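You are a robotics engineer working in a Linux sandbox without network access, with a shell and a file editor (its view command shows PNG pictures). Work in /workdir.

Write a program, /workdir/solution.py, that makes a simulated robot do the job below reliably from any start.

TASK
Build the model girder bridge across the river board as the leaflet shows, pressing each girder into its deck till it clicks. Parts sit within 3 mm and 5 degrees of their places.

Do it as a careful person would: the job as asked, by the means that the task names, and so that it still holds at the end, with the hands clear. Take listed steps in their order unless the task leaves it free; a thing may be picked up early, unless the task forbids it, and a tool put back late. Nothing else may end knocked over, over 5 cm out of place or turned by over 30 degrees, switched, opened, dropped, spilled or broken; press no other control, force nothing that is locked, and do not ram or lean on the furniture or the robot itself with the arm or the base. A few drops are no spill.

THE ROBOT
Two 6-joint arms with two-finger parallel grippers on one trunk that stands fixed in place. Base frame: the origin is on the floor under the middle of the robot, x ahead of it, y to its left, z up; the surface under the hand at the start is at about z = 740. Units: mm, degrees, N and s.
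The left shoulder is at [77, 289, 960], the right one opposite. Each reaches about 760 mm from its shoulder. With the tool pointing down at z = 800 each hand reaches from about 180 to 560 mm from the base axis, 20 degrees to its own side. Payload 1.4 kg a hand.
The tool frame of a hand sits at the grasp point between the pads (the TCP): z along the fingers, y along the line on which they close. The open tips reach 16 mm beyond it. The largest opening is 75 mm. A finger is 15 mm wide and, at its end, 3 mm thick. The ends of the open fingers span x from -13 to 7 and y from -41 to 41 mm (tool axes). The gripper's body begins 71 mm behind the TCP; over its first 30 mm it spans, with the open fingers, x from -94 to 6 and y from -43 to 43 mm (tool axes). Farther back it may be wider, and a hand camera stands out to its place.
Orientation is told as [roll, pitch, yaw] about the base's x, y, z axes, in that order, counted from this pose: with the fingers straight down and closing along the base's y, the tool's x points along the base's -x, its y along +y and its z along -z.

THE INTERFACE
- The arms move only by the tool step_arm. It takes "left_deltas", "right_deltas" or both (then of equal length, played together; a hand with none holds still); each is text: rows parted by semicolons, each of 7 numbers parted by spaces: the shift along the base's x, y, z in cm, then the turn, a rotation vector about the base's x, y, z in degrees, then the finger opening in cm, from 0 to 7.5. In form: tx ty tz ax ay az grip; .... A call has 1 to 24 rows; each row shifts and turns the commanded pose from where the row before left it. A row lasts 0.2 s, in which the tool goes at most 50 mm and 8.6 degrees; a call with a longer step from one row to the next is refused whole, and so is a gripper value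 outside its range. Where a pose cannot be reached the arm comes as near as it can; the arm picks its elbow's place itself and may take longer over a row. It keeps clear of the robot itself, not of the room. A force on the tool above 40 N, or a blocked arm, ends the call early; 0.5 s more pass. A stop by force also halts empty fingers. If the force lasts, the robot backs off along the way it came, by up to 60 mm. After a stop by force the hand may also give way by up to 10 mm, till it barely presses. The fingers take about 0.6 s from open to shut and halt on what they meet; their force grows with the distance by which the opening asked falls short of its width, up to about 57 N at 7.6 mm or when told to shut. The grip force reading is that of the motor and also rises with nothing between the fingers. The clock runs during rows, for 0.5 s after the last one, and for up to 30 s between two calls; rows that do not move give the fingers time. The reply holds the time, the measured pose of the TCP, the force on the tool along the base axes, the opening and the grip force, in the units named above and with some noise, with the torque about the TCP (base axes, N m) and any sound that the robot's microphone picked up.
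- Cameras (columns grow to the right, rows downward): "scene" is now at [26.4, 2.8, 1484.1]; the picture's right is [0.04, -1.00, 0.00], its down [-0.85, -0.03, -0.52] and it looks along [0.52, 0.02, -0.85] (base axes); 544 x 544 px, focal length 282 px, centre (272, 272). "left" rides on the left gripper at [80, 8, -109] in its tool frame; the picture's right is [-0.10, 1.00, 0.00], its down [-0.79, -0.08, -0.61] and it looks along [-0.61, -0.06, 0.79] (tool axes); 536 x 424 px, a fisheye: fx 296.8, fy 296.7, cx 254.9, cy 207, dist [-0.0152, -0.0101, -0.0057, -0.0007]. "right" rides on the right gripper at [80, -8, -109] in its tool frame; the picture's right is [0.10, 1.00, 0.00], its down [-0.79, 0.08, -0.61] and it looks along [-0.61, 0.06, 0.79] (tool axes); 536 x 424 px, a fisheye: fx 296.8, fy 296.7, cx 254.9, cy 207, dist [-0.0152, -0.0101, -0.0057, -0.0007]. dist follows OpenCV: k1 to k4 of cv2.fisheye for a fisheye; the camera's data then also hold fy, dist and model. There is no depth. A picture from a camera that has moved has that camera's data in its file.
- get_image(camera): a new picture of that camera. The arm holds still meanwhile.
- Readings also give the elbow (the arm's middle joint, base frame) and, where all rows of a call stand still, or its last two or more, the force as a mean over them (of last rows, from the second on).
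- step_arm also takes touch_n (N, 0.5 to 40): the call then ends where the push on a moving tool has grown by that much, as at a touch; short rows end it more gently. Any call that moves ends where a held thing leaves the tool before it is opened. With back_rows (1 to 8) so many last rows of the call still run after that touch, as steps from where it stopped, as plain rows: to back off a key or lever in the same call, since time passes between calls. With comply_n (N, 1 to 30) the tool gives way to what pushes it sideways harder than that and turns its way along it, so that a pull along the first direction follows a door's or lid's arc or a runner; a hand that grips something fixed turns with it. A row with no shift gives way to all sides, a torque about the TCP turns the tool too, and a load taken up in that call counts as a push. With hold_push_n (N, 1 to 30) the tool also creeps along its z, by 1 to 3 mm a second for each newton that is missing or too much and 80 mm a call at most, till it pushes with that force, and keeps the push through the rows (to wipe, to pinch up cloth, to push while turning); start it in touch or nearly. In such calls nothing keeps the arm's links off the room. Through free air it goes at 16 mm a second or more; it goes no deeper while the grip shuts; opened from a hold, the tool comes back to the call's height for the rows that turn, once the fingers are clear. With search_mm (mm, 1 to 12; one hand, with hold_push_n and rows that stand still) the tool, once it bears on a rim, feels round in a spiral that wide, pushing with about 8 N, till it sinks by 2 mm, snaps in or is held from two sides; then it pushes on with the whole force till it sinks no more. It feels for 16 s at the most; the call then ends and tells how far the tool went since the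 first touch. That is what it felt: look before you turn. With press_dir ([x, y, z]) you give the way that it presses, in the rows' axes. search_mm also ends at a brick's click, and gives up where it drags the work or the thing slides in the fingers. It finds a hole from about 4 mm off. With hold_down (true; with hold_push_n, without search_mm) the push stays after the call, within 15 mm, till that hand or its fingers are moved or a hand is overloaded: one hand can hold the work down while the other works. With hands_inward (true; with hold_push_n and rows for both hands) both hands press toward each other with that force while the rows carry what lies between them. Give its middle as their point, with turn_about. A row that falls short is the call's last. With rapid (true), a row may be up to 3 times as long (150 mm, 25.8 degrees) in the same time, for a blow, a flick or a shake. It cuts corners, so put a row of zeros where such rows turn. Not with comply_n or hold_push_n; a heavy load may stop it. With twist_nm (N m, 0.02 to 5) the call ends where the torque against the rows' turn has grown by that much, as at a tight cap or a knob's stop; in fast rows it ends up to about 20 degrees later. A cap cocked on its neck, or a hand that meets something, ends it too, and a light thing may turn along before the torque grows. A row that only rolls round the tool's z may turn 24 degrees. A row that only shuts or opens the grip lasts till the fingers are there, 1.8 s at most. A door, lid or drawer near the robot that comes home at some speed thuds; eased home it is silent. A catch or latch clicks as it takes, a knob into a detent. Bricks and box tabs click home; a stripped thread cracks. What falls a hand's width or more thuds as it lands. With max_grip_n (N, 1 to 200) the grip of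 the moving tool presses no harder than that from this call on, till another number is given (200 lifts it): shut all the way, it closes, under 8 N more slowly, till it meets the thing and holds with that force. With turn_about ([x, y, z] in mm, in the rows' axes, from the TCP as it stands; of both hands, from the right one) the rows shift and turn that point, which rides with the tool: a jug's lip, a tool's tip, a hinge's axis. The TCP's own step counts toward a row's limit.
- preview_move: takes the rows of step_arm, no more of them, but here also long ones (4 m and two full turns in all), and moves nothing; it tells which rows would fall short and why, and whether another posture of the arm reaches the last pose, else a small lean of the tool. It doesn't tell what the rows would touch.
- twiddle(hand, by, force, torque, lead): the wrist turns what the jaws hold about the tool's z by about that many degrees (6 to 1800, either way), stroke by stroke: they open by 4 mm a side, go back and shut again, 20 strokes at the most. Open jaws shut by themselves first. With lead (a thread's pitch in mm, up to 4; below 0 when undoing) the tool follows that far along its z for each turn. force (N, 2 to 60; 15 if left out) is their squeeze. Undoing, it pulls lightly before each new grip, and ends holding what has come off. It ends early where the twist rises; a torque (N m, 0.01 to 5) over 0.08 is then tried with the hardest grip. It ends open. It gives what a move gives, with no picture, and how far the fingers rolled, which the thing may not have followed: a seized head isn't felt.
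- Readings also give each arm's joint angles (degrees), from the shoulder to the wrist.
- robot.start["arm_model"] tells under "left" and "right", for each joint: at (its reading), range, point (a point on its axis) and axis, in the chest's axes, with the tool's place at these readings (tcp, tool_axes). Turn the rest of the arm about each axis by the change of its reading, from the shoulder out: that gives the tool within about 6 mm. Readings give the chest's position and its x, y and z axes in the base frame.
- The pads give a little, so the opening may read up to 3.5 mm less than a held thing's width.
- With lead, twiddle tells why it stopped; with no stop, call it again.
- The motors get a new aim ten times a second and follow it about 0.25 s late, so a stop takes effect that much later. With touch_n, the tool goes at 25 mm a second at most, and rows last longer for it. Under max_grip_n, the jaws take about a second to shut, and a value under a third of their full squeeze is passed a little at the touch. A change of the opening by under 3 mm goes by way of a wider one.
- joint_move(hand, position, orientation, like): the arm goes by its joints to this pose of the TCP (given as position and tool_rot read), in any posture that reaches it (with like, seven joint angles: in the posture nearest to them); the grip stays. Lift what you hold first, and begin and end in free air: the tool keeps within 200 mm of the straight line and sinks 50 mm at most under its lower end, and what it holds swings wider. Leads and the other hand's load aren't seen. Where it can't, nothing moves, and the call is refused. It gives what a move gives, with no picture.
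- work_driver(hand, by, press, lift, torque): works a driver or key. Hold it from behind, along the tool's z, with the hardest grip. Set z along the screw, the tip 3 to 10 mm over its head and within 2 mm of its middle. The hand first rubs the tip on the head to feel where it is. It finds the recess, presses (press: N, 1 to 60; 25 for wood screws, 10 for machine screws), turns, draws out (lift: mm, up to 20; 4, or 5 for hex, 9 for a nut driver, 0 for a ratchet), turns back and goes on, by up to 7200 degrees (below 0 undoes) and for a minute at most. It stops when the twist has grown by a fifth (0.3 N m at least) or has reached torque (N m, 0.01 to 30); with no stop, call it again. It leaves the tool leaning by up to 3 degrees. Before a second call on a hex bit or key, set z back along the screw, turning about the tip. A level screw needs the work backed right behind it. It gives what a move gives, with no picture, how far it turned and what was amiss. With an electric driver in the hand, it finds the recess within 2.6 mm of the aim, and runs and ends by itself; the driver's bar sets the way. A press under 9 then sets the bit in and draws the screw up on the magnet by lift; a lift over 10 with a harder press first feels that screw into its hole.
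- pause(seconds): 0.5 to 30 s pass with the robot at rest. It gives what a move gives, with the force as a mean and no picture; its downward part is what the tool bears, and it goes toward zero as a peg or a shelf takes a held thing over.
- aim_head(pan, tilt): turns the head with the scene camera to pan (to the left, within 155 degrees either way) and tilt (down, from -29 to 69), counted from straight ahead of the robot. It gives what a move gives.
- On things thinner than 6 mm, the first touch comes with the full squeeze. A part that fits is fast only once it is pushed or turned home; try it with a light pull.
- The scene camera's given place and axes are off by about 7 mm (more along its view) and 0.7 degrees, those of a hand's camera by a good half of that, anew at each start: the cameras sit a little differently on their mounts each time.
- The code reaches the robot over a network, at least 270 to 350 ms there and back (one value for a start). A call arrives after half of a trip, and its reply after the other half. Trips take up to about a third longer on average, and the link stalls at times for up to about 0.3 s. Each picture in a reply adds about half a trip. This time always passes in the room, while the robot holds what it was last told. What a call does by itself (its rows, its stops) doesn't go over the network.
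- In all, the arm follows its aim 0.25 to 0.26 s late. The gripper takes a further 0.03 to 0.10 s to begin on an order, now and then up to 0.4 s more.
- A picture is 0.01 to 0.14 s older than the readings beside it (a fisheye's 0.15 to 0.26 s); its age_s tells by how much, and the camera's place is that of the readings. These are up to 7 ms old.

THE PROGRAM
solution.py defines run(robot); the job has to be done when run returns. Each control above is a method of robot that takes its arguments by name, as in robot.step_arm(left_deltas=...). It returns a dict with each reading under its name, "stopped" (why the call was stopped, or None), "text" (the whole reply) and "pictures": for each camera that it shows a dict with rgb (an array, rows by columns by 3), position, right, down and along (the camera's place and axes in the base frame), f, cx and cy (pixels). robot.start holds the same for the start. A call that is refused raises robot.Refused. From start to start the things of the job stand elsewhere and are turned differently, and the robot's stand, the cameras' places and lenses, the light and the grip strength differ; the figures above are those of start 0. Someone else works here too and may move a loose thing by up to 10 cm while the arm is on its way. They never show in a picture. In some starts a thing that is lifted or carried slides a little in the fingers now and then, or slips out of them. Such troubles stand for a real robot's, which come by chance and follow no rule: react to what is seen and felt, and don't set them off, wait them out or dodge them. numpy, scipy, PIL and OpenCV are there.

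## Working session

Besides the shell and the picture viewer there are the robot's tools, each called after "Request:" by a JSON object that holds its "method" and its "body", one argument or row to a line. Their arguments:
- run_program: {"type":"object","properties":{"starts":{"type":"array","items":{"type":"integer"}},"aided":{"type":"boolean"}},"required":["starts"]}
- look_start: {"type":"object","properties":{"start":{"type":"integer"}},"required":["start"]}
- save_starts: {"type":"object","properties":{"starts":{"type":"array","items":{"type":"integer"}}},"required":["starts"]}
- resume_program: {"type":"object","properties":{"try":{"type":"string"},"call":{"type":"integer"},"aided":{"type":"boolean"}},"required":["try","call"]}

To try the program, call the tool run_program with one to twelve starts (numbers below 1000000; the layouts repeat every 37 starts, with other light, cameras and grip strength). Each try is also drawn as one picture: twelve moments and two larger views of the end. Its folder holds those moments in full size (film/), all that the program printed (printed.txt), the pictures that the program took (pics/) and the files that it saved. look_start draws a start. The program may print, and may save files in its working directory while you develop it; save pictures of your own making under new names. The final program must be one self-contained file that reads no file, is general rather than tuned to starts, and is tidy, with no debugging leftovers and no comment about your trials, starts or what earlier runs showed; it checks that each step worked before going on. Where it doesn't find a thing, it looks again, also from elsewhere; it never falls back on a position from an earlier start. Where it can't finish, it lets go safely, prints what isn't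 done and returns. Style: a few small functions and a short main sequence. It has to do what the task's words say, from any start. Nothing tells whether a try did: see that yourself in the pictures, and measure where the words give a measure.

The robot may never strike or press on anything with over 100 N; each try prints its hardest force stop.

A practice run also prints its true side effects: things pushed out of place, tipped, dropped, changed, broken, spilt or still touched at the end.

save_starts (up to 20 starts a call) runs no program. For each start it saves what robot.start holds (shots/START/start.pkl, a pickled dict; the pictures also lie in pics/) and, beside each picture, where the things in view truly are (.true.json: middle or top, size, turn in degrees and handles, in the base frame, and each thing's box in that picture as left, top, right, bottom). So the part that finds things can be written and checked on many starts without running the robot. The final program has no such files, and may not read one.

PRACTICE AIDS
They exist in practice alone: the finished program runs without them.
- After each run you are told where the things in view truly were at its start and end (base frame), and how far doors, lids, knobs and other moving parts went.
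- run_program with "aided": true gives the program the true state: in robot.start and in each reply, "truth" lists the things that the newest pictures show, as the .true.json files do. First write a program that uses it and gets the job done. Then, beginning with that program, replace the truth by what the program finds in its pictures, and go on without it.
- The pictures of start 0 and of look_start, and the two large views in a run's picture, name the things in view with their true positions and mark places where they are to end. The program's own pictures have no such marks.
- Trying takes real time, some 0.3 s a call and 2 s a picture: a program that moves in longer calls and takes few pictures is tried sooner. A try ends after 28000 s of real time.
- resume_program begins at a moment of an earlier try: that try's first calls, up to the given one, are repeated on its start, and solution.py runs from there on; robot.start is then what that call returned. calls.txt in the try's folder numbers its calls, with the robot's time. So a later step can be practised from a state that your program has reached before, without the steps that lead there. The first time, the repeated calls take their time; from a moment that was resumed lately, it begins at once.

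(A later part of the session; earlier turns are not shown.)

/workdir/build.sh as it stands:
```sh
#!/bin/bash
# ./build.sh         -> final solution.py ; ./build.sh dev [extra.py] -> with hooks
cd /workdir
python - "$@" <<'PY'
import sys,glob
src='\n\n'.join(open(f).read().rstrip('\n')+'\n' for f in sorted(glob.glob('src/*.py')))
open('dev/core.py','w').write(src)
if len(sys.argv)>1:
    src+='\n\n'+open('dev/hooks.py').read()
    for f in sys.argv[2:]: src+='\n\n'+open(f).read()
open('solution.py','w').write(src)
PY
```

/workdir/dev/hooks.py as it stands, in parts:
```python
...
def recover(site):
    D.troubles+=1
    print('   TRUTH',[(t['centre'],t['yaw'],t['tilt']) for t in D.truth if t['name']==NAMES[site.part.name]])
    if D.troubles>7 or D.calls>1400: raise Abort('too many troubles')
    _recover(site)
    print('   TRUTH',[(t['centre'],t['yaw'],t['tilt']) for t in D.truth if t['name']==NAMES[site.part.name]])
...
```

Request:
{"method": "run_program", "body": {
  "starts": [1000,1001,1002,1003,1004,1005,1006,1007,1008,1009,1010,1011],
  "aided": false
}}

```text
start 1000: the program ran to its end; ended at 1549 s after 846 calls; force stops 0; side effects: none; picture: runs/032_start1000/film.png
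truly, at the start (base frame, mm): river board middle [635.0, 35.0, 755.0], turned -84.0 degrees; stone abutment middle [429.0, 312.0, 779.0], turned -105.0 degrees; stone abutment middle [374.0, 420.0, 773.0], turned -131.0 degrees; pointed pier footing middle [505.0, 470.0, 759.0], turned 159.0 degrees; stone pier middle [355.0, 322.0, 762.0], turned 2.0 degrees; top bracing middle [392.0, -45.0, 757.0], turned -90.0 degrees; top bracing middle [392.0, 105.0, 757.0], turned -90.0 degrees; bridge deck middle [478.0, -78.0, 760.0], turned -90.0 degrees; bridge deck middle [478.0, 138.0, 760.0], turned -90.0 degrees; lattice girder middle [490.0, -319.0, 787.0], turned -98.0 degrees; lattice girder middle [540.0, -325.0, 787.0], turned -98.0 degrees; lattice girder middle [589.0, -332.0, 787.0], turned -98.0 degrees; lattice girder middle [639.0, -339.0, 787.0], turned -98.0 degrees; deck board middle [435.0, 30.0, 746.0], turned -90.0 degrees; masonry board middle [545.0, 370.0, 743.0], turned -90.0 degrees; girder board middle [565.0, -329.0, 750.0], turned -98.0 degrees
truly, at the end (base frame, mm): river board middle [607.0, 33.0, 755.0], turned -87.0 degrees; stone abutment middle [616.0, -148.0, 793.0], turned -87.0 degrees; stone abutment middle [597.0, 214.0, 793.0], turned 93.0 degrees; pointed pier footing middle [606.0, 33.0, 774.0], turned 93.0 degrees; stone pier middle [606.0, 33.0, 802.0], turned -87.0 degrees; top bracing middle [611.0, -58.0, 896.0], turned -87.0 degrees; top bracing middle [601.0, 125.0, 896.0], turned -87.0 degrees; bridge deck middle [611.0, -59.0, 823.0], turned -87.0 degrees; bridge deck middle [601.0, 125.0, 823.0], turned -87.0 degrees; lattice girder middle [624.0, 126.0, 859.0], turned -87.0 degrees; lattice girder middle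 [634.0, -57.0, 859.0], turned -87.0 degrees; lattice girder middle [577.0, 124.0, 859.0], turned -87.0 degrees; lattice girder middle [587.0, -60.0, 859.0], turned -87.0 degrees; girder board middle [538.0, -336.0, 750.0], turned -98.0 degrees; masonry board middle [545.0, 370.0, 743.0], turned -90.0 degrees
Trying again: the abutment is not where it was.
The bridge is built.

start 1001: the program ran to its end; ended at 1204 s after 599 calls; force stops 0; side effects: none; picture: runs/032_start1001/film.png
truly, at the start (base frame, mm): river board middle [472.0, 133.0, 755.0], turned -87.0 degrees; stone abutment middle [349.0, 590.0, 773.0], turned 89.0 degrees; stone abutment middle [559.0, 604.0, 773.0], turned 82.0 degrees; pointed pier footing middle [210.0, 412.0, 754.0], turned -4.0 degrees; stone pier middle [288.0, 396.0, 768.0], turned -127.0 degrees; top bracing middle [242.0, 55.0, 757.0], turned -90.0 degrees; top bracing middle [242.0, 205.0, 757.0], turned -90.0 degrees; bridge deck middle [328.0, 22.0, 760.0], turned -90.0 degrees; bridge deck middle [328.0, 238.0, 760.0], turned -90.0 degrees; lattice girder middle [331.0, -235.0, 787.0], turned -99.0 degrees; lattice girder middle [381.0, -243.0, 787.0], turned -99.0 degrees; lattice girder middle [430.0, -251.0, 787.0], turned -99.0 degrees; lattice girder middle [480.0, -258.0, 787.0], turned -99.0 degrees; deck board middle [285.0, 130.0, 746.0], turned -90.0 degrees; girder board middle [405.0, -247.0, 750.0], turned -99.0 degrees; masonry board middle [395.0, 470.0, 743.0], turned -90.0 degrees
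truly, at the end (base frame, mm): river board middle [472.0, 133.0, 755.0], turned -87.0 degrees; stone abutment middle [483.0, -49.0, 793.0], turned -87.0 degrees; stone abutment middle [462.0, 314.0, 793.0], turned 93.0 degrees; pointed pier footing middle [472.0, 133.0, 774.0], turned 94.0 degrees; stone pier middle [473.0, 133.0, 802.0], turned -86.0 degrees; top bracing middle [479.0, 41.0, 896.0], turned -87.0 degrees; top bracing middle [468.0, 224.0, 896.0], turned 93.0 degrees; bridge deck middle [478.0, 40.0, 823.0], turned -87.0 degrees; bridge deck middle [468.0, 225.0, 823.0], turned -87.0 degrees; lattice girder middle [502.0, 42.0, 859.0], turned -87.0 degrees; lattice girder middle [491.0, 226.0, 859.0], turned -87.0 degrees; lattice girder middle [444.0, 223.0, 859.0], turned -86.0 degrees; lattice girder middle [455.0, 39.0, 859.0], turned -87.0 degrees; masonry board middle [395.0, 470.0, 743.0], turned -90.0 degrees; girder board middle [405.0, -247.0, 750.0], turned -99.0 degrees; deck board middle [285.0, 130.0, 746.0], turned -90.0 degrees
The bridge is built.

start 1002: the program ran to its end; ended at 894 s after 377 calls; force stops 0; side effects: none; picture: runs/032_start1002/film.png
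truly, at the start (base frame, mm): river board middle [579.0, -77.0, 755.0], turned -92.0 degrees; stone abutment middle [687.0, 215.0, 773.0], turned 74.0 degrees; stone abutment middle [654.0, 383.0, 773.0], turned 157.0 degrees; pointed pier footing middle [372.0, 300.0, 760.0], turned -67.0 degrees; stone pier middle [407.0, 183.0, 766.0], turned -84.0 degrees; top bracing middle [342.0, -145.0, 757.0], turned -90.0 degrees; top bracing middle [342.0, 5.0, 757.0], turned -90.0 degrees; bridge deck middle [317.0, -304.0, 752.0], turned 79.0 degrees; bridge deck middle [428.0, 38.0, 760.0], turned -90.0 degrees; lattice girder middle [448.0, -457.0, 787.0], turned -85.0 degrees; lattice girder middle [498.0, -453.0, 787.0], turned -85.0 degrees; lattice girder middle [548.0, -449.0, 787.0], turned -85.0 degrees; lattice girder middle [598.0, -444.0, 787.0], turned -85.0 degrees; deck board middle [385.0, -70.0, 746.0], turned -90.0 degrees; girder board middle [523.0, -451.0, 750.0], turned -85.0 degrees; masonry board middle [491.0, 285.0, 743.0], turned -83.0 degrees
truly, at the end (base frame, mm): river board middle [541.0, -75.0, 755.0], turned -92.0 degrees; stone abutment middle [537.0, -258.0, 793.0], turned -92.0 degrees; stone abutment middle [748.0, 367.0, 773.0], turned 156.0 degrees; pointed pier footing middle [542.0, -76.0, 774.0], turned -92.0 degrees; stone pier middle [407.0, 183.0, 766.0], turned -84.0 degrees; top bracing middle [330.0, -144.0, 757.0], turned -91.0 degrees; top bracing middle [332.0, 6.0, 757.0], turned -91.0 degrees; bridge deck middle [307.0, -305.0, 752.0], turned 84.0 degrees; bridge deck middle [419.0, 37.0, 760.0], turned -91.0 degrees; lattice girder middle [448.0, -457.0, 787.0], turned -85.0 degrees; lattice girder middle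 [498.0, -453.0, 787.0], turned -85.0 degrees; lattice girder middle [548.0, -449.0, 787.0], turned -85.0 degrees; lattice girder middle [598.0, -444.0, 787.0], turned -85.0 degrees; girder board middle [523.0, -451.0, 750.0], turned -85.0 degrees; masonry board middle [491.0, 285.0, 743.0], turned -83.0 degrees; deck board middle [373.0, -70.0, 746.0], turned -91.0 degrees
Trying again: the abutment cannot be reached.
Trying again: the abutment cannot be reached.
Trying again: the abutment cannot be reached.
Trying again: the abutment cannot be reached.
Trying again: the abutment cannot be reached.
Trying again: the abutment cannot be reached.
Trying again: the abutment cannot be reached.
Trying again: the abutment cannot be reached.
Trying again: the abutment cannot be reached.
Trying again: the abutment cannot be reached.
Trying again: the abutment cannot be reached.
Trying again: the abutment cannot be reached.
Trying again: the abutment cannot be reached.
Trying again: the abutment cannot be reached.
Trying again: the abutment cannot be reached.
Stopped, as the abutment cannot be reached. Not yet built in: abutment, pier, deck, deck, girder, girder, girder, girder, bracing, bracing.

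start 1003: the program ran to its end; ended at 1279 s after 614 calls; force stops 0; side effects: none; picture: runs/032_start1003/film.png
truly, at the start (base frame, mm): river board middle [452.0, -23.0, 755.0], turned -89.0 degrees; stone abutment middle [409.0, 295.0, 779.0], turned 103.0 degrees; stone abutment middle [573.0, 371.0, 773.0], turned 29.0 degrees; pointed pier footing middle [221.0, 416.0, 759.0], turned -136.0 degrees; stone pier middle [320.0, 427.0, 766.0], turned 11.0 degrees; top bracing middle [197.0, -94.0, 757.0], turned -91.0 degrees; top bracing middle [198.0, 56.0, 757.0], turned -91.0 degrees; bridge deck middle [282.0, -127.0, 760.0], turned -91.0 degrees; bridge deck middle [284.0, 89.0, 760.0], turned -91.0 degrees; lattice girder middle [301.0, -378.0, 787.0], turned -92.0 degrees; lattice girder middle [351.0, -380.0, 787.0], turned -92.0 degrees; lattice girder middle [400.0, -382.0, 787.0], turned -92.0 degrees; lattice girder middle [450.0, -384.0, 787.0], turned -92.0 degrees; masonry board middle [345.0, 320.0, 743.0], turned -90.0 degrees; girder board middle [376.0, -381.0, 750.0], turned -92.0 degrees; deck board middle [240.0, -19.0, 746.0], turned -91.0 degrees
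truly, at the end (base frame, mm): river board middle [452.0, -23.0, 755.0], turned -89.0 degrees; stone abutment middle [457.0, -205.0, 793.0], turned -89.0 degrees; stone abutment middle [449.0, 159.0, 793.0], turned 91.0 degrees; pointed pier footing middle [452.0, -23.0, 774.0], turned 91.0 degrees; stone pier middle [453.0, -23.0, 802.0], turned -89.0 degrees; top bracing middle [452.0, 68.0, 896.0], turned -89.0 degrees; top bracing middle [456.0, -114.0, 896.0], turned 91.0 degrees; bridge deck middle [451.0, 69.0, 823.0], turned -89.0 degrees; bridge deck middle [456.0, -115.0, 823.0], turned -89.0 degrees; lattice girder middle [479.0, -115.0, 859.0], turned 91.0 degrees; lattice girder middle [432.0, -116.0, 859.0], turned 91.0 degrees; lattice girder middle [428.0, 68.0, 859.0], turned 92.0 degrees; lattice girder middle [475.0, 70.0, 859.0], turned 92.0 degrees; girder board middle [375.0, -381.0, 750.0], turned -92.0 degrees; masonry board middle [345.0, 320.0, 743.0], turned -90.0 degrees
Trying again: the footing is not where it was.
Trying again: the left arm finds no way.
Trying again: the right arm finds no way.
The bridge is built.

start 1004: the program ran to its end; ended at 2119 s after 1134 calls; force stops 0; side effects: none; picture: runs/032_start1004/film.png
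truly, at the start (base frame, mm): river board middle [594.0, -20.0, 755.0], turned -92.0 degrees; stone abutment middle [473.0, 492.0, 773.0], turned 11.0 degrees; stone abutment middle [398.0, 307.0, 779.0], turned 122.0 degrees; pointed pier footing middle [299.0, 284.0, 754.0], turned -16.0 degrees; stone pier middle [679.0, 266.0, 762.0], turned 71.0 degrees; top bracing middle [342.0, -95.0, 757.0], turned -90.0 degrees; top bracing middle [342.0, 55.0, 757.0], turned -90.0 degrees; bridge deck middle [428.0, -128.0, 760.0], turned -90.0 degrees; bridge deck middle [428.0, 88.0, 760.0], turned -90.0 degrees; lattice girder middle [453.0, -373.0, 787.0], turned -91.0 degrees; lattice girder middle [503.0, -374.0, 787.0], turned -91.0 degrees; lattice girder middle [553.0, -375.0, 787.0], turned -91.0 degrees; lattice girder middle [603.0, -375.0, 787.0], turned -91.0 degrees; deck board middle [385.0, -20.0, 746.0], turned -90.0 degrees; girder board middle [528.0, -374.0, 750.0], turned -91.0 degrees; masonry board middle [495.0, 320.0, 743.0], turned -90.0 degrees
truly, at the end (base frame, mm): river board middle [556.0, -16.0, 755.0], turned -93.0 degrees; stone abutment middle [546.0, -198.0, 793.0], turned -93.0 degrees; stone abutment middle [565.0, 165.0, 793.0], turned 87.0 degrees; pointed pier footing middle [556.0, -16.0, 774.0], turned -92.0 degrees; stone pier middle [556.0, -17.0, 802.0], turned 88.0 degrees; top bracing middle [551.0, -108.0, 896.0], turned 87.0 degrees; top bracing middle [559.0, 74.0, 896.0], turned -93.0 degrees; bridge deck middle [551.0, -109.0, 823.0], turned -93.0 degrees; bridge deck middle [560.0, 75.0, 823.0], turned -93.0 degrees; lattice girder middle [583.0, 73.0, 859.0], turned 87.0 degrees; lattice girder middle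 [574.0, -110.0, 859.0], turned 87.0 degrees; lattice girder middle [536.0, 76.0, 859.0], turned 87.0 degrees; lattice girder middle [527.0, -107.0, 859.0], turned 87.0 degrees; girder board middle [503.0, -382.0, 750.0], turned -93.0 degrees; masonry board middle [495.0, 320.0, 743.0], turned -90.0 degrees
Trying again: the abutment is not where it was.
Trying again: the abutment is not where it was.
Trying again: the footing is not where it was.
Trying again: the deck does not go onto its place.
Trying again: the deck does not go onto its place.
Trying again: the deck does not go onto its place.
Trying again: the left arm was stopped in row 2 (left hand): the held thing left the tool; the commanded pose is now the measured one.
The bridge is built.

start 1005: the program ran to its end; ended at 1307 s after 676 calls; force stops 0; side effects: none; picture: runs/032_start1005/film.png
truly, at the start (base frame, mm): river board middle [570.0, 80.0, 755.0], turned -90.0 degrees; stone abutment middle [507.0, 456.0, 779.0], turned 88.0 degrees; stone abutment middle [676.0, 568.0, 773.0], turned -76.0 degrees; pointed pier footing middle [360.0, 538.0, 754.0], turned -99.0 degrees; stone pier middle [385.0, 376.0, 768.0], turned 175.0 degrees; top bracing middle [342.0, 5.0, 757.0], turned -90.0 degrees; top bracing middle [342.0, 155.0, 757.0], turned -90.0 degrees; bridge deck middle [428.0, -28.0, 760.0], turned -90.0 degrees; bridge deck middle [428.0, 188.0, 760.0], turned -90.0 degrees; lattice girder middle [453.0, -330.0, 787.0], turned -71.0 degrees; lattice girder middle [501.0, -314.0, 787.0], turned -71.0 degrees; lattice girder middle [548.0, -298.0, 787.0], turned -71.0 degrees; lattice girder middle [595.0, -282.0, 787.0], turned -71.0 degrees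; deck board middle [385.0, 80.0, 746.0], turned -90.0 degrees; masonry board middle [495.0, 414.0, 743.0], turned -93.0 degrees; girder board middle [524.0, -306.0, 750.0], turned -71.0 degrees
truly, at the end (base frame, mm): river board middle [539.0, 78.0, 755.0], turned -89.0 degrees; stone abutment middle [536.0, 260.0, 793.0], turned 91.0 degrees; stone abutment middle [543.0, -104.0, 793.0], turned -89.0 degrees; pointed pier footing middle [538.0, 78.0, 774.0], turned -89.0 degrees; stone pier middle [539.0, 77.0, 802.0], turned 91.0 degrees; top bracing middle [542.0, -15.0, 896.0], turned -89.0 degrees; top bracing middle [538.0, 169.0, 896.0], turned -89.0 degrees; bridge deck middle [541.0, -15.0, 823.0], turned -89.0 degrees; bridge deck middle [538.0, 169.0, 823.0], turned -89.0 degrees; lattice girder middle [565.0, -14.0, 859.0], turned 91.0 degrees; lattice girder middle [561.0, 170.0, 859.0], turned 91.0 degrees; lattice girder middle [514.0, 169.0, 859.0], turned 91.0 degrees; lattice girder middle [518.0, -15.0, 859.0], turned 91.0 degrees; masonry board middle [495.0, 414.0, 743.0], turned -93.0 degrees; girder board middle [498.0, -307.0, 750.0], turned -71.0 degrees; deck board middle [364.0, 80.0, 746.0], turned -90.0 degrees
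Trying again: the footing is not where it was.
The bridge is built.

start 1006: the program ran to its end; ended at 1253 s after 657 calls; force stops 0; side effects: none; picture: runs/032_start1006/film.png
truly, at the start (base frame, mm): river board middle [579.0, 24.0, 755.0], turned -89.0 degrees; stone abutment middle [312.0, 381.0, 773.0], turned -153.0 degrees; stone abutment middle [391.0, 492.0, 777.0], turned -23.0 degrees; pointed pier footing middle [466.0, 383.0, 760.0], turned -3.0 degrees; stone pier middle [621.0, 406.0, 767.0], turned -67.0 degrees; top bracing middle [342.0, -45.0, 757.0], turned -90.0 degrees; top bracing middle [342.0, 105.0, 757.0], turned -90.0 degrees; bridge deck middle [428.0, -78.0, 760.0], turned -90.0 degrees; bridge deck middle [428.0, 138.0, 760.0], turned -90.0 degrees; lattice girder middle [444.0, -367.0, 787.0], turned -77.0 degrees; lattice girder middle [493.0, -355.0, 787.0], turned -77.0 degrees; lattice girder middle [542.0, -344.0, 787.0], turned -77.0 degrees; lattice girder middle [591.0, -333.0, 787.0], turned -77.0 degrees; deck board middle [385.0, 30.0, 746.0], turned -90.0 degrees; girder board middle [517.0, -350.0, 750.0], turned -77.0 degrees; masonry board middle [486.0, 382.0, 743.0], turned -93.0 degrees
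truly, at the end (base frame, mm): river board middle [544.0, 23.0, 755.0], turned -90.0 degrees; stone abutment middle [544.0, 205.0, 793.0], turned 90.0 degrees; stone abutment middle [545.0, -159.0, 793.0], turned -89.0 degrees; pointed pier footing middle [544.0, 23.0, 774.0], turned -90.0 degrees; stone pier middle [545.0, 23.0, 802.0], turned -90.0 degrees; top bracing middle [546.0, -68.0, 896.0], turned 90.0 degrees; top bracing middle [545.0, 114.0, 896.0], turned -90.0 degrees; bridge deck middle [545.0, -69.0, 823.0], turned -90.0 degrees; bridge deck middle [544.0, 114.0, 823.0], turned -90.0 degrees; lattice girder middle [569.0, -69.0, 859.0], turned 90.0 degrees; lattice girder middle [568.0, 115.0, 859.0], turned 91.0 degrees; lattice girder middle [521.0, 114.0, 859.0], turned 90.0 degrees; lattice girder middle [522.0, -69.0, 859.0], turned 90.0 degrees; masonry board middle [486.0, 382.0, 743.0], turned -93.0 degrees; girder board middle [488.0, -351.0, 750.0], turned -77.0 degrees
The bridge is built.

start 1007: the program ran to its end; ended at 1359 s after 701 calls; force stops 0; side effects: none; picture: runs/032_start1007/film.png
truly, at the start (base frame, mm): river board middle [597.0, 73.0, 755.0], turned -87.0 degrees; stone abutment middle [370.0, 338.0, 777.0], turned 65.0 degrees; stone abutment middle [599.0, 526.0, 777.0], turned -16.0 degrees; pointed pier footing middle [497.0, 505.0, 760.0], turned -21.0 degrees; stone pier middle [365.0, 421.0, 767.0], turned 85.0 degrees; top bracing middle [343.0, 1.0, 757.0], turned -89.0 degrees; top bracing middle [340.0, 151.0, 757.0], turned -89.0 degrees; bridge deck middle [321.0, -174.0, 752.0], turned -100.0 degrees; bridge deck middle [426.0, 186.0, 760.0], turned -89.0 degrees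; lattice girder middle [450.0, -285.0, 787.0], turned -107.0 degrees; lattice girder middle [498.0, -300.0, 787.0], turned -107.0 degrees; lattice girder middle [546.0, -315.0, 787.0], turned -107.0 degrees; lattice girder middle [594.0, -329.0, 787.0], turned -107.0 degrees; deck board middle [385.0, 77.0, 746.0], turned -89.0 degrees; girder board middle [522.0, -307.0, 750.0], turned -107.0 degrees; masonry board middle [500.0, 416.0, 743.0], turned -86.0 degrees
truly, at the end (base frame, mm): river board middle [568.0, 71.0, 755.0], turned -87.0 degrees; stone abutment middle [559.0, 253.0, 793.0], turned 93.0 degrees; stone abutment middle [576.0, -110.0, 793.0], turned -87.0 degrees; pointed pier footing middle [567.0, 71.0, 774.0], turned -88.0 degrees; stone pier middle [567.0, 71.0, 802.0], turned 92.0 degrees; top bracing middle [570.0, -20.0, 896.0], turned -87.0 degrees; top bracing middle [562.0, 162.0, 896.0], turned -88.0 degrees; bridge deck middle [571.0, -20.0, 823.0], turned 93.0 degrees; bridge deck middle [563.0, 163.0, 823.0], turned -88.0 degrees; lattice girder middle [594.0, -19.0, 859.0], turned -87.0 degrees; lattice girder middle [586.0, 164.0, 859.0], turned -88.0 degrees; lattice girder middle [539.0, 162.0, 859.0], turned -88.0 degrees; lattice girder middle [547.0, -22.0, 859.0], turned -88.0 degrees; masonry board middle [500.0, 416.0, 743.0], turned -86.0 degrees; girder board middle [498.0, -306.0, 750.0], turned -107.0 degrees
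The bridge is built.

start 1008: the program ran to its end; ended at 1522 s after 826 calls; force stops 0; side effects: none; picture: runs/032_start1008/film.png
truly, at the start (base frame, mm): river board middle [647.0, -81.0, 755.0], turned -93.0 degrees; stone abutment middle [512.0, 218.0, 779.0], turned -89.0 degrees; stone abutment middle [650.0, 429.0, 773.0], turned -162.0 degrees; pointed pier footing middle [413.0, 348.0, 759.0], turned -131.0 degrees; stone pier middle [365.0, 196.0, 762.0], turned 121.0 degrees; top bracing middle [392.0, -145.0, 757.0], turned -90.0 degrees; top bracing middle [392.0, 5.0, 757.0], turned -90.0 degrees; bridge deck middle [478.0, -178.0, 760.0], turned -90.0 degrees; bridge deck middle [478.0, 38.0, 760.0], turned -90.0 degrees; lattice girder middle [487.0, -440.0, 787.0], turned -101.0 degrees; lattice girder middle [536.0, -449.0, 787.0], turned -101.0 degrees; lattice girder middle [585.0, -459.0, 787.0], turned -101.0 degrees; lattice girder middle [634.0, -468.0, 787.0], turned -101.0 degrees; deck board middle [435.0, -70.0, 746.0], turned -90.0 degrees; masonry board middle [545.0, 270.0, 743.0], turned -90.0 degrees; girder board middle [560.0, -454.0, 750.0], turned -101.0 degrees
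truly, at the end (base frame, mm): river board middle [621.0, -81.0, 755.0], turned -93.0 degrees; stone abutment middle [612.0, -262.0, 793.0], turned -93.0 degrees; stone abutment middle [630.0, 100.0, 793.0], turned 87.0 degrees; pointed pier footing middle [621.0, -81.0, 774.0], turned -92.0 degrees; stone pier middle [620.0, -81.0, 802.0], turned 88.0 degrees; top bracing middle [624.0, 10.0, 896.0], turned -93.0 degrees; top bracing middle [615.0, -172.0, 896.0], turned -93.0 degrees; bridge deck middle [625.0, 11.0, 823.0], turned -93.0 degrees; bridge deck middle [616.0, -172.0, 823.0], turned -93.0 degrees; lattice girder middle [648.0, 9.0, 859.0], turned 87.0 degrees; lattice girder middle [639.0, -174.0, 859.0], turned 87.0 degrees; lattice girder middle [601.0, 12.0, 859.0], turned 87.0 degrees; lattice girder middle [592.0, -171.0, 859.0], turned 87.0 degrees; girder board middle [549.0, -462.0, 750.0], turned -101.0 degrees; masonry board middle [545.0, 270.0, 743.0], turned -90.0 degrees
The bridge is built.

start 1009: the program ran to its end; ended at 1669 s after 829 calls; force stops 0; side effects: none; picture: runs/032_start1009/film.png
truly, at the start (base frame, mm): river board middle [589.0, 32.0, 755.0], turned -94.0 degrees; stone abutment middle [717.0, 489.0, 773.0], turned -140.0 degrees; stone abutment middle [467.0, 450.0, 779.0], turned -154.0 degrees; pointed pier footing middle [571.0, 308.0, 760.0], turned 87.0 degrees; stone pier middle [408.0, 294.0, 768.0], turned 94.0 degrees; top bracing middle [352.0, -48.0, 757.0], turned -88.0 degrees; top bracing middle [347.0, 101.0, 757.0], turned -88.0 degrees; bridge deck middle [439.0, -78.0, 760.0], turned -88.0 degrees; bridge deck middle [431.0, 137.0, 760.0], turned -88.0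 degrees; lattice girder middle [444.0, -374.0, 787.0], turned -89.0 degrees; lattice girder middle [494.0, -374.0, 787.0], turned -89.0 degrees; lattice girder middle [544.0, -373.0, 787.0], turned -89.0 degrees; lattice girder middle [594.0, -372.0, 787.0], turned -89.0 degrees; deck board middle [392.0, 28.0, 746.0], turned -88.0 degrees; girder board middle [519.0, -373.0, 750.0], turned -89.0 degrees; masonry board middle [482.0, 370.0, 743.0], turned -90.0 degrees
truly, at the end (base frame, mm): river board middle [559.0, 34.0, 755.0], turned -92.0 degrees; stone abutment middle [566.0, 215.0, 793.0], turned 88.0 degrees; stone abutment middle [551.0, -148.0, 793.0], turned -92.0 degrees; pointed pier footing middle [558.0, 34.0, 774.0], turned 88.0 degrees; stone pier middle [558.0, 34.0, 802.0], turned 87.0 degrees; top bracing middle [554.0, -58.0, 896.0], turned -92.0 degrees; top bracing middle [562.0, 125.0, 896.0], turned -93.0 degrees; bridge deck middle [562.0, 125.0, 823.0], turned -93.0 degrees; bridge deck middle [554.0, -58.0, 823.0], turned -92.0 degrees; lattice girder middle [577.0, -59.0, 859.0], turned 88.0 degrees; lattice girder middle [585.0, 124.0, 859.0], turned 87.0 degrees; lattice girder middle [538.0, 126.0, 859.0], turned 87.0 degrees; lattice girder middle [531.0, -57.0, 859.0], turned 88.0 degrees; girder board middle [481.0, -376.0, 750.0], turned -90.0 degrees; masonry board middle [482.0, 370.0, 743.0], turned -90.0 degrees
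Trying again: the left arm was stopped in row 2 (left hand): the held thing left the tool; the commanded pose is now the measured one.
Trying again: the left hand bears on something.
Trying again: the left hand bears on something.
Trying again: the left hand bears on something.
Trying again: the left hand bears on something.
The bridge is built.

start 1010: the program ran to its end; ended at 1446 s after 776 calls; force stops 0; side effects: none; picture: runs/032_start1010/film.png
truly, at the start (base frame, mm): river board middle [594.0, 17.0, 755.0], turned -91.0 degrees; stone abutment middle [658.0, 436.0, 773.0], turned -4.0 degrees; stone abutment middle [505.0, 315.0, 779.0], turned 17.0 degrees; pointed pier footing middle [514.0, 503.0, 754.0], turned 95.0 degrees; stone pier middle [684.0, 329.0, 762.0], turned 47.0 degrees; top bracing middle [341.0, -49.0, 757.0], turned -88.0 degrees; top bracing middle [336.0, 101.0, 757.0], turned -88.0 degrees; bridge deck middle [429.0, -79.0, 760.0], turned -88.0 degrees; bridge deck middle [421.0, 137.0, 760.0], turned -88.0 degrees; lattice girder middle [442.0, -335.0, 787.0], turned -100.0 degrees; lattice girder middle [491.0, -344.0, 787.0], turned -100.0 degrees; lattice girder middle [540.0, -353.0, 787.0], turned -100.0 degrees; lattice girder middle [589.0, -362.0, 787.0], turned -100.0 degrees; deck board middle [382.0, 27.0, 746.0], turned -88.0 degrees; masonry board middle [495.0, 370.0, 743.0], turned -90.0 degrees; girder board middle [515.0, -349.0, 750.0], turned -100.0 degrees
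truly, at the end (base frame, mm): river board middle [563.0, 18.0, 755.0], turned -90.0 degrees; stone abutment middle [562.0, 199.0, 793.0], turned 90.0 degrees; stone abutment middle [564.0, -164.0, 793.0], turned -90.0 degrees; pointed pier footing middle [563.0, 18.0, 774.0], turned 91.0 degrees; stone pier middle [562.0, 17.0, 802.0], turned 90.0 degrees; top bracing middle [563.0, -74.0, 896.0], turned -90.0 degrees; top bracing middle [561.0, 108.0, 896.0], turned -90.0 degrees; bridge deck middle [563.0, -74.0, 823.0], turned -90.0 degrees; bridge deck middle [562.0, 109.0, 823.0], turned -90.0 degrees; lattice girder middle [586.0, -74.0, 859.0], turned -90.0 degrees; lattice girder middle [585.0, 109.0, 859.0], turned -90.0 degrees; lattice girder middle [538.0, 109.0, 859.0], turned -90.0 degrees; lattice girder middle [539.0, -74.0, 859.0], turned -90.0 degrees; masonry board middle [495.0, 370.0, 743.0], turned -90.0 degrees; girder board middle [496.0, -344.0, 750.0], turned -101.0 degrees
Trying again: the abutment is not where it was.
The bridge is built.

start 1011: the program ran to its end; ended at 1294 s after 631 calls; force stops 0; side effects: none; picture: runs/032_start1011/film.png
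truly, at the start (base frame, mm): river board middle [498.0, 136.0, 755.0], turned -86.0 degrees; stone abutment middle [402.0, 429.0, 779.0], turned -117.0 degrees; stone abutment middle [562.0, 499.0, 773.0], turned -65.0 degrees; pointed pier footing middle [373.0, 557.0, 760.0], turned 119.0 degrees; stone pier middle [222.0, 494.0, 762.0], turned 117.0 degrees; top bracing middle [242.0, 55.0, 757.0], turned -90.0 degrees; top bracing middle [242.0, 205.0, 757.0], turned -90.0 degrees; bridge deck middle [328.0, 22.0, 760.0], turned -90.0 degrees; bridge deck middle [328.0, 238.0, 760.0], turned -90.0 degrees; lattice girder middle [350.0, -259.0, 787.0], turned -102.0 degrees; lattice girder middle [399.0, -269.0, 787.0], turned -102.0 degrees; lattice girder middle [448.0, -279.0, 787.0], turned -102.0 degrees; lattice girder middle [497.0, -290.0, 787.0], turned -102.0 degrees; deck board middle [285.0, 130.0, 746.0], turned -90.0 degrees; masonry board middle [395.0, 470.0, 743.0], turned -90.0 degrees; girder board middle [424.0, -274.0, 750.0], turned -102.0 degrees
truly, at the end (base frame, mm): river board middle [499.0, 137.0, 755.0], turned -86.0 degrees; stone abutment middle [511.0, -45.0, 793.0], turned -87.0 degrees; stone abutment middle [486.0, 318.0, 793.0], turned 94.0 degrees; pointed pier footing middle [499.0, 137.0, 774.0], turned 93.0 degrees; stone pier middle [499.0, 137.0, 802.0], turned 92.0 degrees; top bracing middle [505.0, 46.0, 896.0], turned -86.0 degrees; top bracing middle [493.0, 228.0, 896.0], turned 95.0 degrees; bridge deck middle [505.0, 45.0, 823.0], turned -86.0 degrees; bridge deck middle [492.0, 228.0, 823.0], turned -86.0 degrees; lattice girder middle [469.0, 227.0, 859.0], turned -86.0 degrees; lattice girder middle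 [516.0, 230.0, 859.0], turned -86.0 degrees; lattice girder middle [528.0, 46.0, 859.0], turned -86.0 degrees; lattice girder middle [481.0, 43.0, 859.0], turned -86.0 degrees; masonry board middle [395.0, 470.0, 743.0], turned -90.0 degrees; girder board middle [423.0, -274.0, 750.0], turned -102.0 degrees; deck board middle [269.0, 131.0, 746.0], turned -91.0 degrees
Trying again: the girder is not where it was.
Trying again: the girder is not where it was.
Trying again: the girder is not where it was.
Trying again: the girder is not where it was.
Trying again: the girder is not where it was.
Trying again: the right hand bears on something.
The bridge is built.
```

View /workdir/runs/032_start1002/film.png

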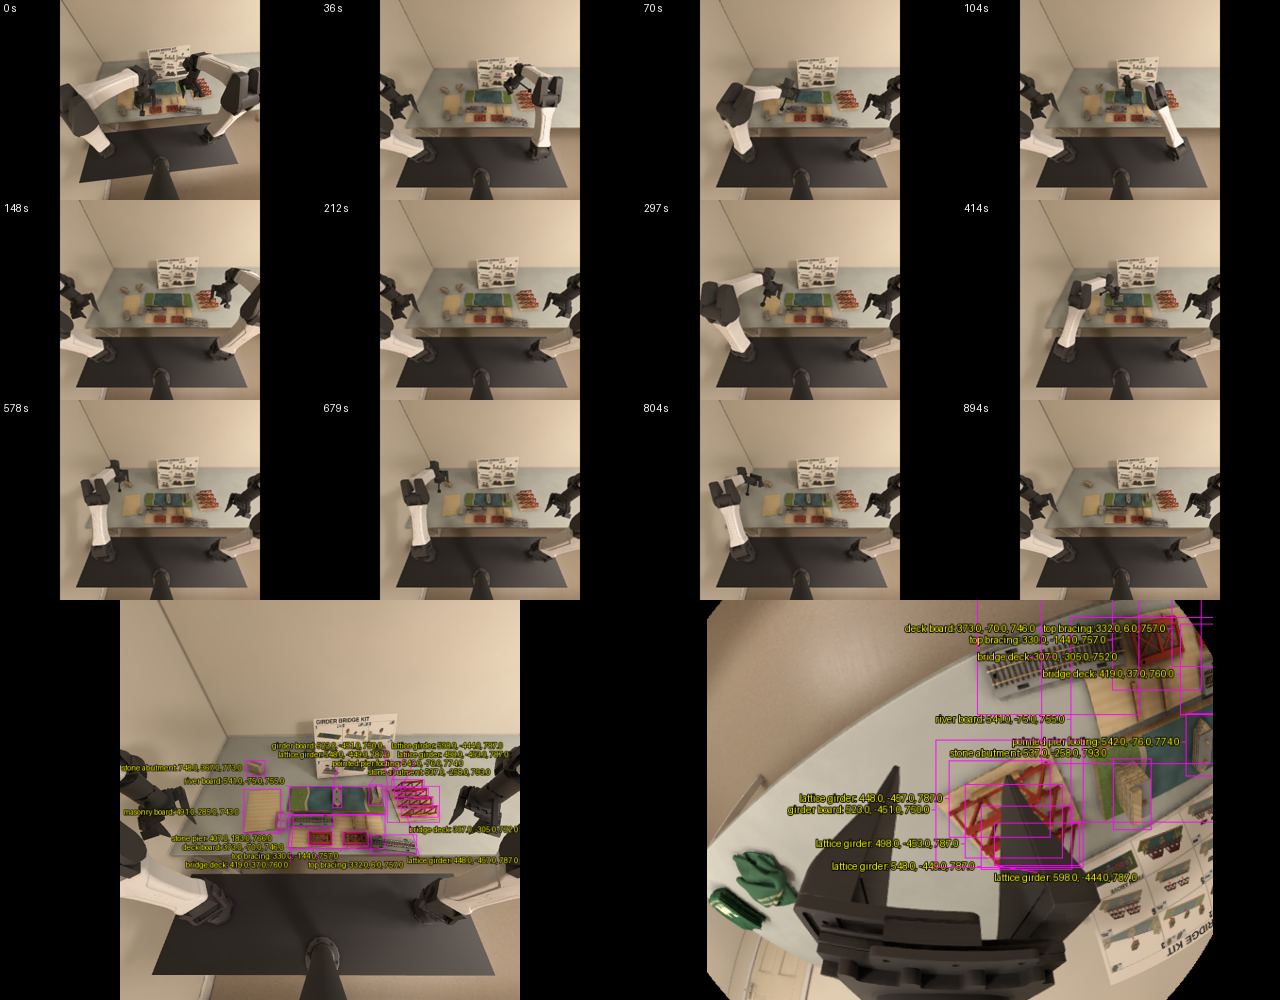

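```bash
cd /workdir && ls runs/032_start1002 runs/032_start1002/pics | head -20; ls runs/032_start1002/pics | wc -l; head -5 runs/032_start1002/calls.txt | cut -c1-200; cat runs/032_start1004/printed.txt; du -sh runs; df -h . | tail -1
```

```text
runs/032_start1002:
calls.txt
film
film.png
pics
printed.txt
solution.py

runs/032_start1002/pics:
000_left.json
000_left.png
000_right.json
000_right.png
000_scene.json
000_scene.png
008_scene.json
008_scene.png
012_right.json
012_right.png
016_right.json
236
1 6.8 s preview_move
2 9.9 s step_arm
3 10.3 s preview_move
4 15.0 s step_arm
5 16.4 s aim_head
Trying again: the abutment is not where it was.
Trying again: the abutment is not where it was.
Trying again: the footing is not where it was.
Trying again: the deck does not go onto its place.
Trying again: the deck does not go onto its place.
Trying again: the deck does not go onto its place.
Trying again: the left arm was stopped in row 2 (left hand): the held thing left the tool; the commanded pose is now the measured one.
The bridge is built.
6.1G	runs
/dev/vda        252G  7.8G   74G  10% /
```

```bash
cd /workdir && ./build.sh dev && cp -r src dev/src_033 && sed -i 's/if D.troubles>7 or D.calls>1400/if D.troubles>12 or D.calls>1500/' dev/hooks.py && ./build.sh dev
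```

```text
(no output)
```

Request:
{"method": "run_program", "body": {
  "starts": [1003,1004,1009,1011],
  "aided": true
}}

```text
start 1003: the program ran to its end; ended at 1235 s after 584 calls; force stops 0; side effects: none; picture: runs/033_start1003/film.png
truly, at the start (base frame, mm): river board middle [452.0, -23.0, 755.0], turned -89.0 degrees; stone abutment middle [409.0, 295.0, 779.0], turned 103.0 degrees; stone abutment middle [573.0, 371.0, 773.0], turned 29.0 degrees; pointed pier footing middle [221.0, 416.0, 759.0], turned -136.0 degrees; stone pier middle [320.0, 427.0, 766.0], turned 11.0 degrees; top bracing middle [197.0, -94.0, 757.0], turned -91.0 degrees; top bracing middle [198.0, 56.0, 757.0], turned -91.0 degrees; bridge deck middle [282.0, -127.0, 760.0], turned -91.0 degrees; bridge deck middle [284.0, 89.0, 760.0], turned -91.0 degrees; lattice girder middle [301.0, -378.0, 787.0], turned -92.0 degrees; lattice girder middle [351.0, -380.0, 787.0], turned -92.0 degrees; lattice girder middle [400.0, -382.0, 787.0], turned -92.0 degrees; lattice girder middle [450.0, -384.0, 787.0], turned -92.0 degrees; masonry board middle [345.0, 320.0, 743.0], turned -90.0 degrees; girder board middle [376.0, -381.0, 750.0], turned -92.0 degrees; deck board middle [240.0, -19.0, 746.0], turned -91.0 degrees
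truly, at the end (base frame, mm): river board middle [452.0, -23.0, 755.0], turned -89.0 degrees; stone abutment middle [457.0, -205.0, 793.0], turned -89.0 degrees; stone abutment middle [448.0, 159.0, 793.0], turned 91.0 degrees; pointed pier footing middle [453.0, -23.0, 774.0], turned -89.0 degrees; stone pier middle [453.0, -23.0, 802.0], turned -88.0 degrees; top bracing middle [450.0, 69.0, 896.0], turned -89.0 degrees; top bracing middle [456.0, -116.0, 896.0], turned -89.0 degrees; bridge deck middle [450.0, 68.0, 823.0], turned -89.0 degrees; bridge deck middle [455.0, -116.0, 823.0], turned -89.0 degrees; lattice girder middle [479.0, -115.0, 859.0], turned 92.0 degrees; lattice girder middle [432.0, -116.0, 859.0], turned 91.0 degrees; lattice girder middle [426.0, 68.0, 859.0], turned 92.0 degrees; lattice girder middle [473.0, 69.0, 859.0], turned 92.0 degrees; girder board middle [375.0, -381.0, 750.0], turned -92.0 degrees; masonry board middle [345.0, 320.0, 743.0], turned -90.0 degrees
troubles 3 seated 12
calls 584 t 1234.8 cpu 291

start 1004: the program ran to its end; ended at 1925 s after 941 calls; force stops 0; side effects: none; picture: runs/033_start1004/film.png
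truly, at the start (base frame, mm): river board middle [594.0, -20.0, 755.0], turned -92.0 degrees; stone abutment middle [473.0, 492.0, 773.0], turned 11.0 degrees; stone abutment middle [398.0, 307.0, 779.0], turned 122.0 degrees; pointed pier footing middle [299.0, 284.0, 754.0], turned -16.0 degrees; stone pier middle [679.0, 266.0, 762.0], turned 71.0 degrees; top bracing middle [342.0, -95.0, 757.0], turned -90.0 degrees; top bracing middle [342.0, 55.0, 757.0], turned -90.0 degrees; bridge deck middle [428.0, -128.0, 760.0], turned -90.0 degrees; bridge deck middle [428.0, 88.0, 760.0], turned -90.0 degrees; lattice girder middle [453.0, -373.0, 787.0], turned -91.0 degrees; lattice girder middle [503.0, -374.0, 787.0], turned -91.0 degrees; lattice girder middle [553.0, -375.0, 787.0], turned -91.0 degrees; lattice girder middle [603.0, -375.0, 787.0], turned -91.0 degrees; deck board middle [385.0, -20.0, 746.0], turned -90.0 degrees; girder board middle [528.0, -374.0, 750.0], turned -91.0 degrees; masonry board middle [495.0, 320.0, 743.0], turned -90.0 degrees
truly, at the end (base frame, mm): river board middle [562.0, -20.0, 755.0], turned -92.0 degrees; stone abutment middle [557.0, -202.0, 793.0], turned -92.0 degrees; stone abutment middle [567.0, 161.0, 793.0], turned 88.0 degrees; pointed pier footing middle [562.0, -20.0, 774.0], turned -91.0 degrees; stone pier middle [561.0, -20.0, 802.0], turned 89.0 degrees; top bracing middle [559.0, -111.0, 896.0], turned -92.0 degrees; top bracing middle [564.0, 71.0, 896.0], turned -92.0 degrees; bridge deck middle [559.0, -112.0, 823.0], turned -92.0 degrees; bridge deck middle [564.0, 71.0, 823.0], turned -92.0 degrees; lattice girder middle [587.0, 71.0, 859.0], turned 88.0 degrees; lattice girder middle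 [582.0, -112.0, 859.0], turned 88.0 degrees; lattice girder middle [540.0, 72.0, 859.0], turned 88.0 degrees; lattice girder middle [535.0, -111.0, 859.0], turned 88.0 degrees; girder board middle [503.0, -379.0, 750.0], turned -91.0 degrees; masonry board middle [496.0, 320.0, 743.0], turned -90.0 degrees
troubles 8 seated 12
calls 941 t 1924.8 cpu 496

start 1009: the program ran to its end; ended at 1472 s after 739 calls; force stops 0; side effects: none; picture: runs/033_start1009/film.png
truly, at the start (base frame, mm): river board middle [589.0, 32.0, 755.0], turned -94.0 degrees; stone abutment middle [717.0, 489.0, 773.0], turned -140.0 degrees; stone abutment middle [467.0, 450.0, 779.0], turned -154.0 degrees; pointed pier footing middle [571.0, 308.0, 760.0], turned 87.0 degrees; stone pier middle [408.0, 294.0, 768.0], turned 94.0 degrees; top bracing middle [352.0, -48.0, 757.0], turned -88.0 degrees; top bracing middle [347.0, 101.0, 757.0], turned -88.0 degrees; bridge deck middle [439.0, -78.0, 760.0], turned -88.0 degrees; bridge deck middle [431.0, 137.0, 760.0], turned -88.0 degrees; lattice girder middle [444.0, -374.0, 787.0], turned -89.0 degrees; lattice girder middle [494.0, -374.0, 787.0], turned -89.0 degrees; lattice girder middle [544.0, -373.0, 787.0], turned -89.0 degrees; lattice girder middle [594.0, -372.0, 787.0], turned -89.0 degrees; deck board middle [392.0, 28.0, 746.0], turned -88.0 degrees; girder board middle [519.0, -373.0, 750.0], turned -89.0 degrees; masonry board middle [482.0, 370.0, 743.0], turned -90.0 degrees
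truly, at the end (base frame, mm): river board middle [558.0, 30.0, 755.0], turned -90.0 degrees; stone abutment middle [558.0, 211.0, 793.0], turned 90.0 degrees; stone abutment middle [556.0, -152.0, 793.0], turned -90.0 degrees; pointed pier footing middle [557.0, 30.0, 774.0], turned 90.0 degrees; stone pier middle [557.0, 29.0, 802.0], turned 90.0 degrees; top bracing middle [556.0, -61.0, 896.0], turned 90.0 degrees; top bracing middle [557.0, 120.0, 896.0], turned -91.0 degrees; bridge deck middle [556.0, -62.0, 823.0], turned -90.0 degrees; bridge deck middle [557.0, 121.0, 823.0], turned -91.0 degrees; lattice girder middle [579.0, -62.0, 859.0], turned 90.0 degrees; lattice girder middle [580.0, 121.0, 859.0], turned 89.0 degrees; lattice girder middle [533.0, 121.0, 859.0], turned 89.0 degrees; lattice girder middle [532.0, -62.0, 859.0], turned 90.0 degrees; girder board middle [481.0, -379.0, 750.0], turned -90.0 degrees; masonry board middle [482.0, 370.0, 743.0], turned -90.0 degrees
troubles 1 seated 12
calls 739 t 1471.6 cpu 323

start 1011: the program ran to its end; ended at 1130 s after 578 calls; force stops 0; side effects: none; picture: runs/033_start1011/film.png
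truly, at the start (base frame, mm): river board middle [498.0, 136.0, 755.0], turned -86.0 degrees; stone abutment middle [402.0, 429.0, 779.0], turned -117.0 degrees; stone abutment middle [562.0, 499.0, 773.0], turned -65.0 degrees; pointed pier footing middle [373.0, 557.0, 760.0], turned 119.0 degrees; stone pier middle [222.0, 494.0, 762.0], turned 117.0 degrees; top bracing middle [242.0, 55.0, 757.0], turned -90.0 degrees; top bracing middle [242.0, 205.0, 757.0], turned -90.0 degrees; bridge deck middle [328.0, 22.0, 760.0], turned -90.0 degrees; bridge deck middle [328.0, 238.0, 760.0], turned -90.0 degrees; lattice girder middle [350.0, -259.0, 787.0], turned -102.0 degrees; lattice girder middle [399.0, -269.0, 787.0], turned -102.0 degrees; lattice girder middle [448.0, -279.0, 787.0], turned -102.0 degrees; lattice girder middle [497.0, -290.0, 787.0], turned -102.0 degrees; deck board middle [285.0, 130.0, 746.0], turned -90.0 degrees; masonry board middle [395.0, 470.0, 743.0], turned -90.0 degrees; girder board middle [424.0, -274.0, 750.0], turned -102.0 degrees
truly, at the end (base frame, mm): river board middle [498.0, 136.0, 755.0], turned -86.0 degrees; stone abutment middle [510.0, -45.0, 793.0], turned -86.0 degrees; stone abutment middle [486.0, 318.0, 793.0], turned 94.0 degrees; pointed pier footing middle [498.0, 136.0, 774.0], turned 94.0 degrees; stone pier middle [498.0, 137.0, 802.0], turned -87.0 degrees; top bracing middle [504.0, 44.0, 896.0], turned -86.0 degrees; top bracing middle [493.0, 228.0, 896.0], turned 94.0 degrees; bridge deck middle [503.0, 44.0, 823.0], turned -86.0 degrees; bridge deck middle [493.0, 228.0, 823.0], turned -86.0 degrees; lattice girder middle [527.0, 46.0, 859.0], turned -86.0 degrees; lattice girder middle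 [516.0, 230.0, 859.0], turned -86.0 degrees; lattice girder middle [469.0, 227.0, 859.0], turned -86.0 degrees; lattice girder middle [480.0, 43.0, 859.0], turned -87.0 degrees; masonry board middle [395.0, 470.0, 743.0], turned -90.0 degrees; girder board middle [423.0, -274.0, 750.0], turned -102.0 degrees; deck board middle [285.0, 130.0, 746.0], turned -90.0 degrees
troubles 0 seated 12
calls 578 t 1130.3 cpu 259
```

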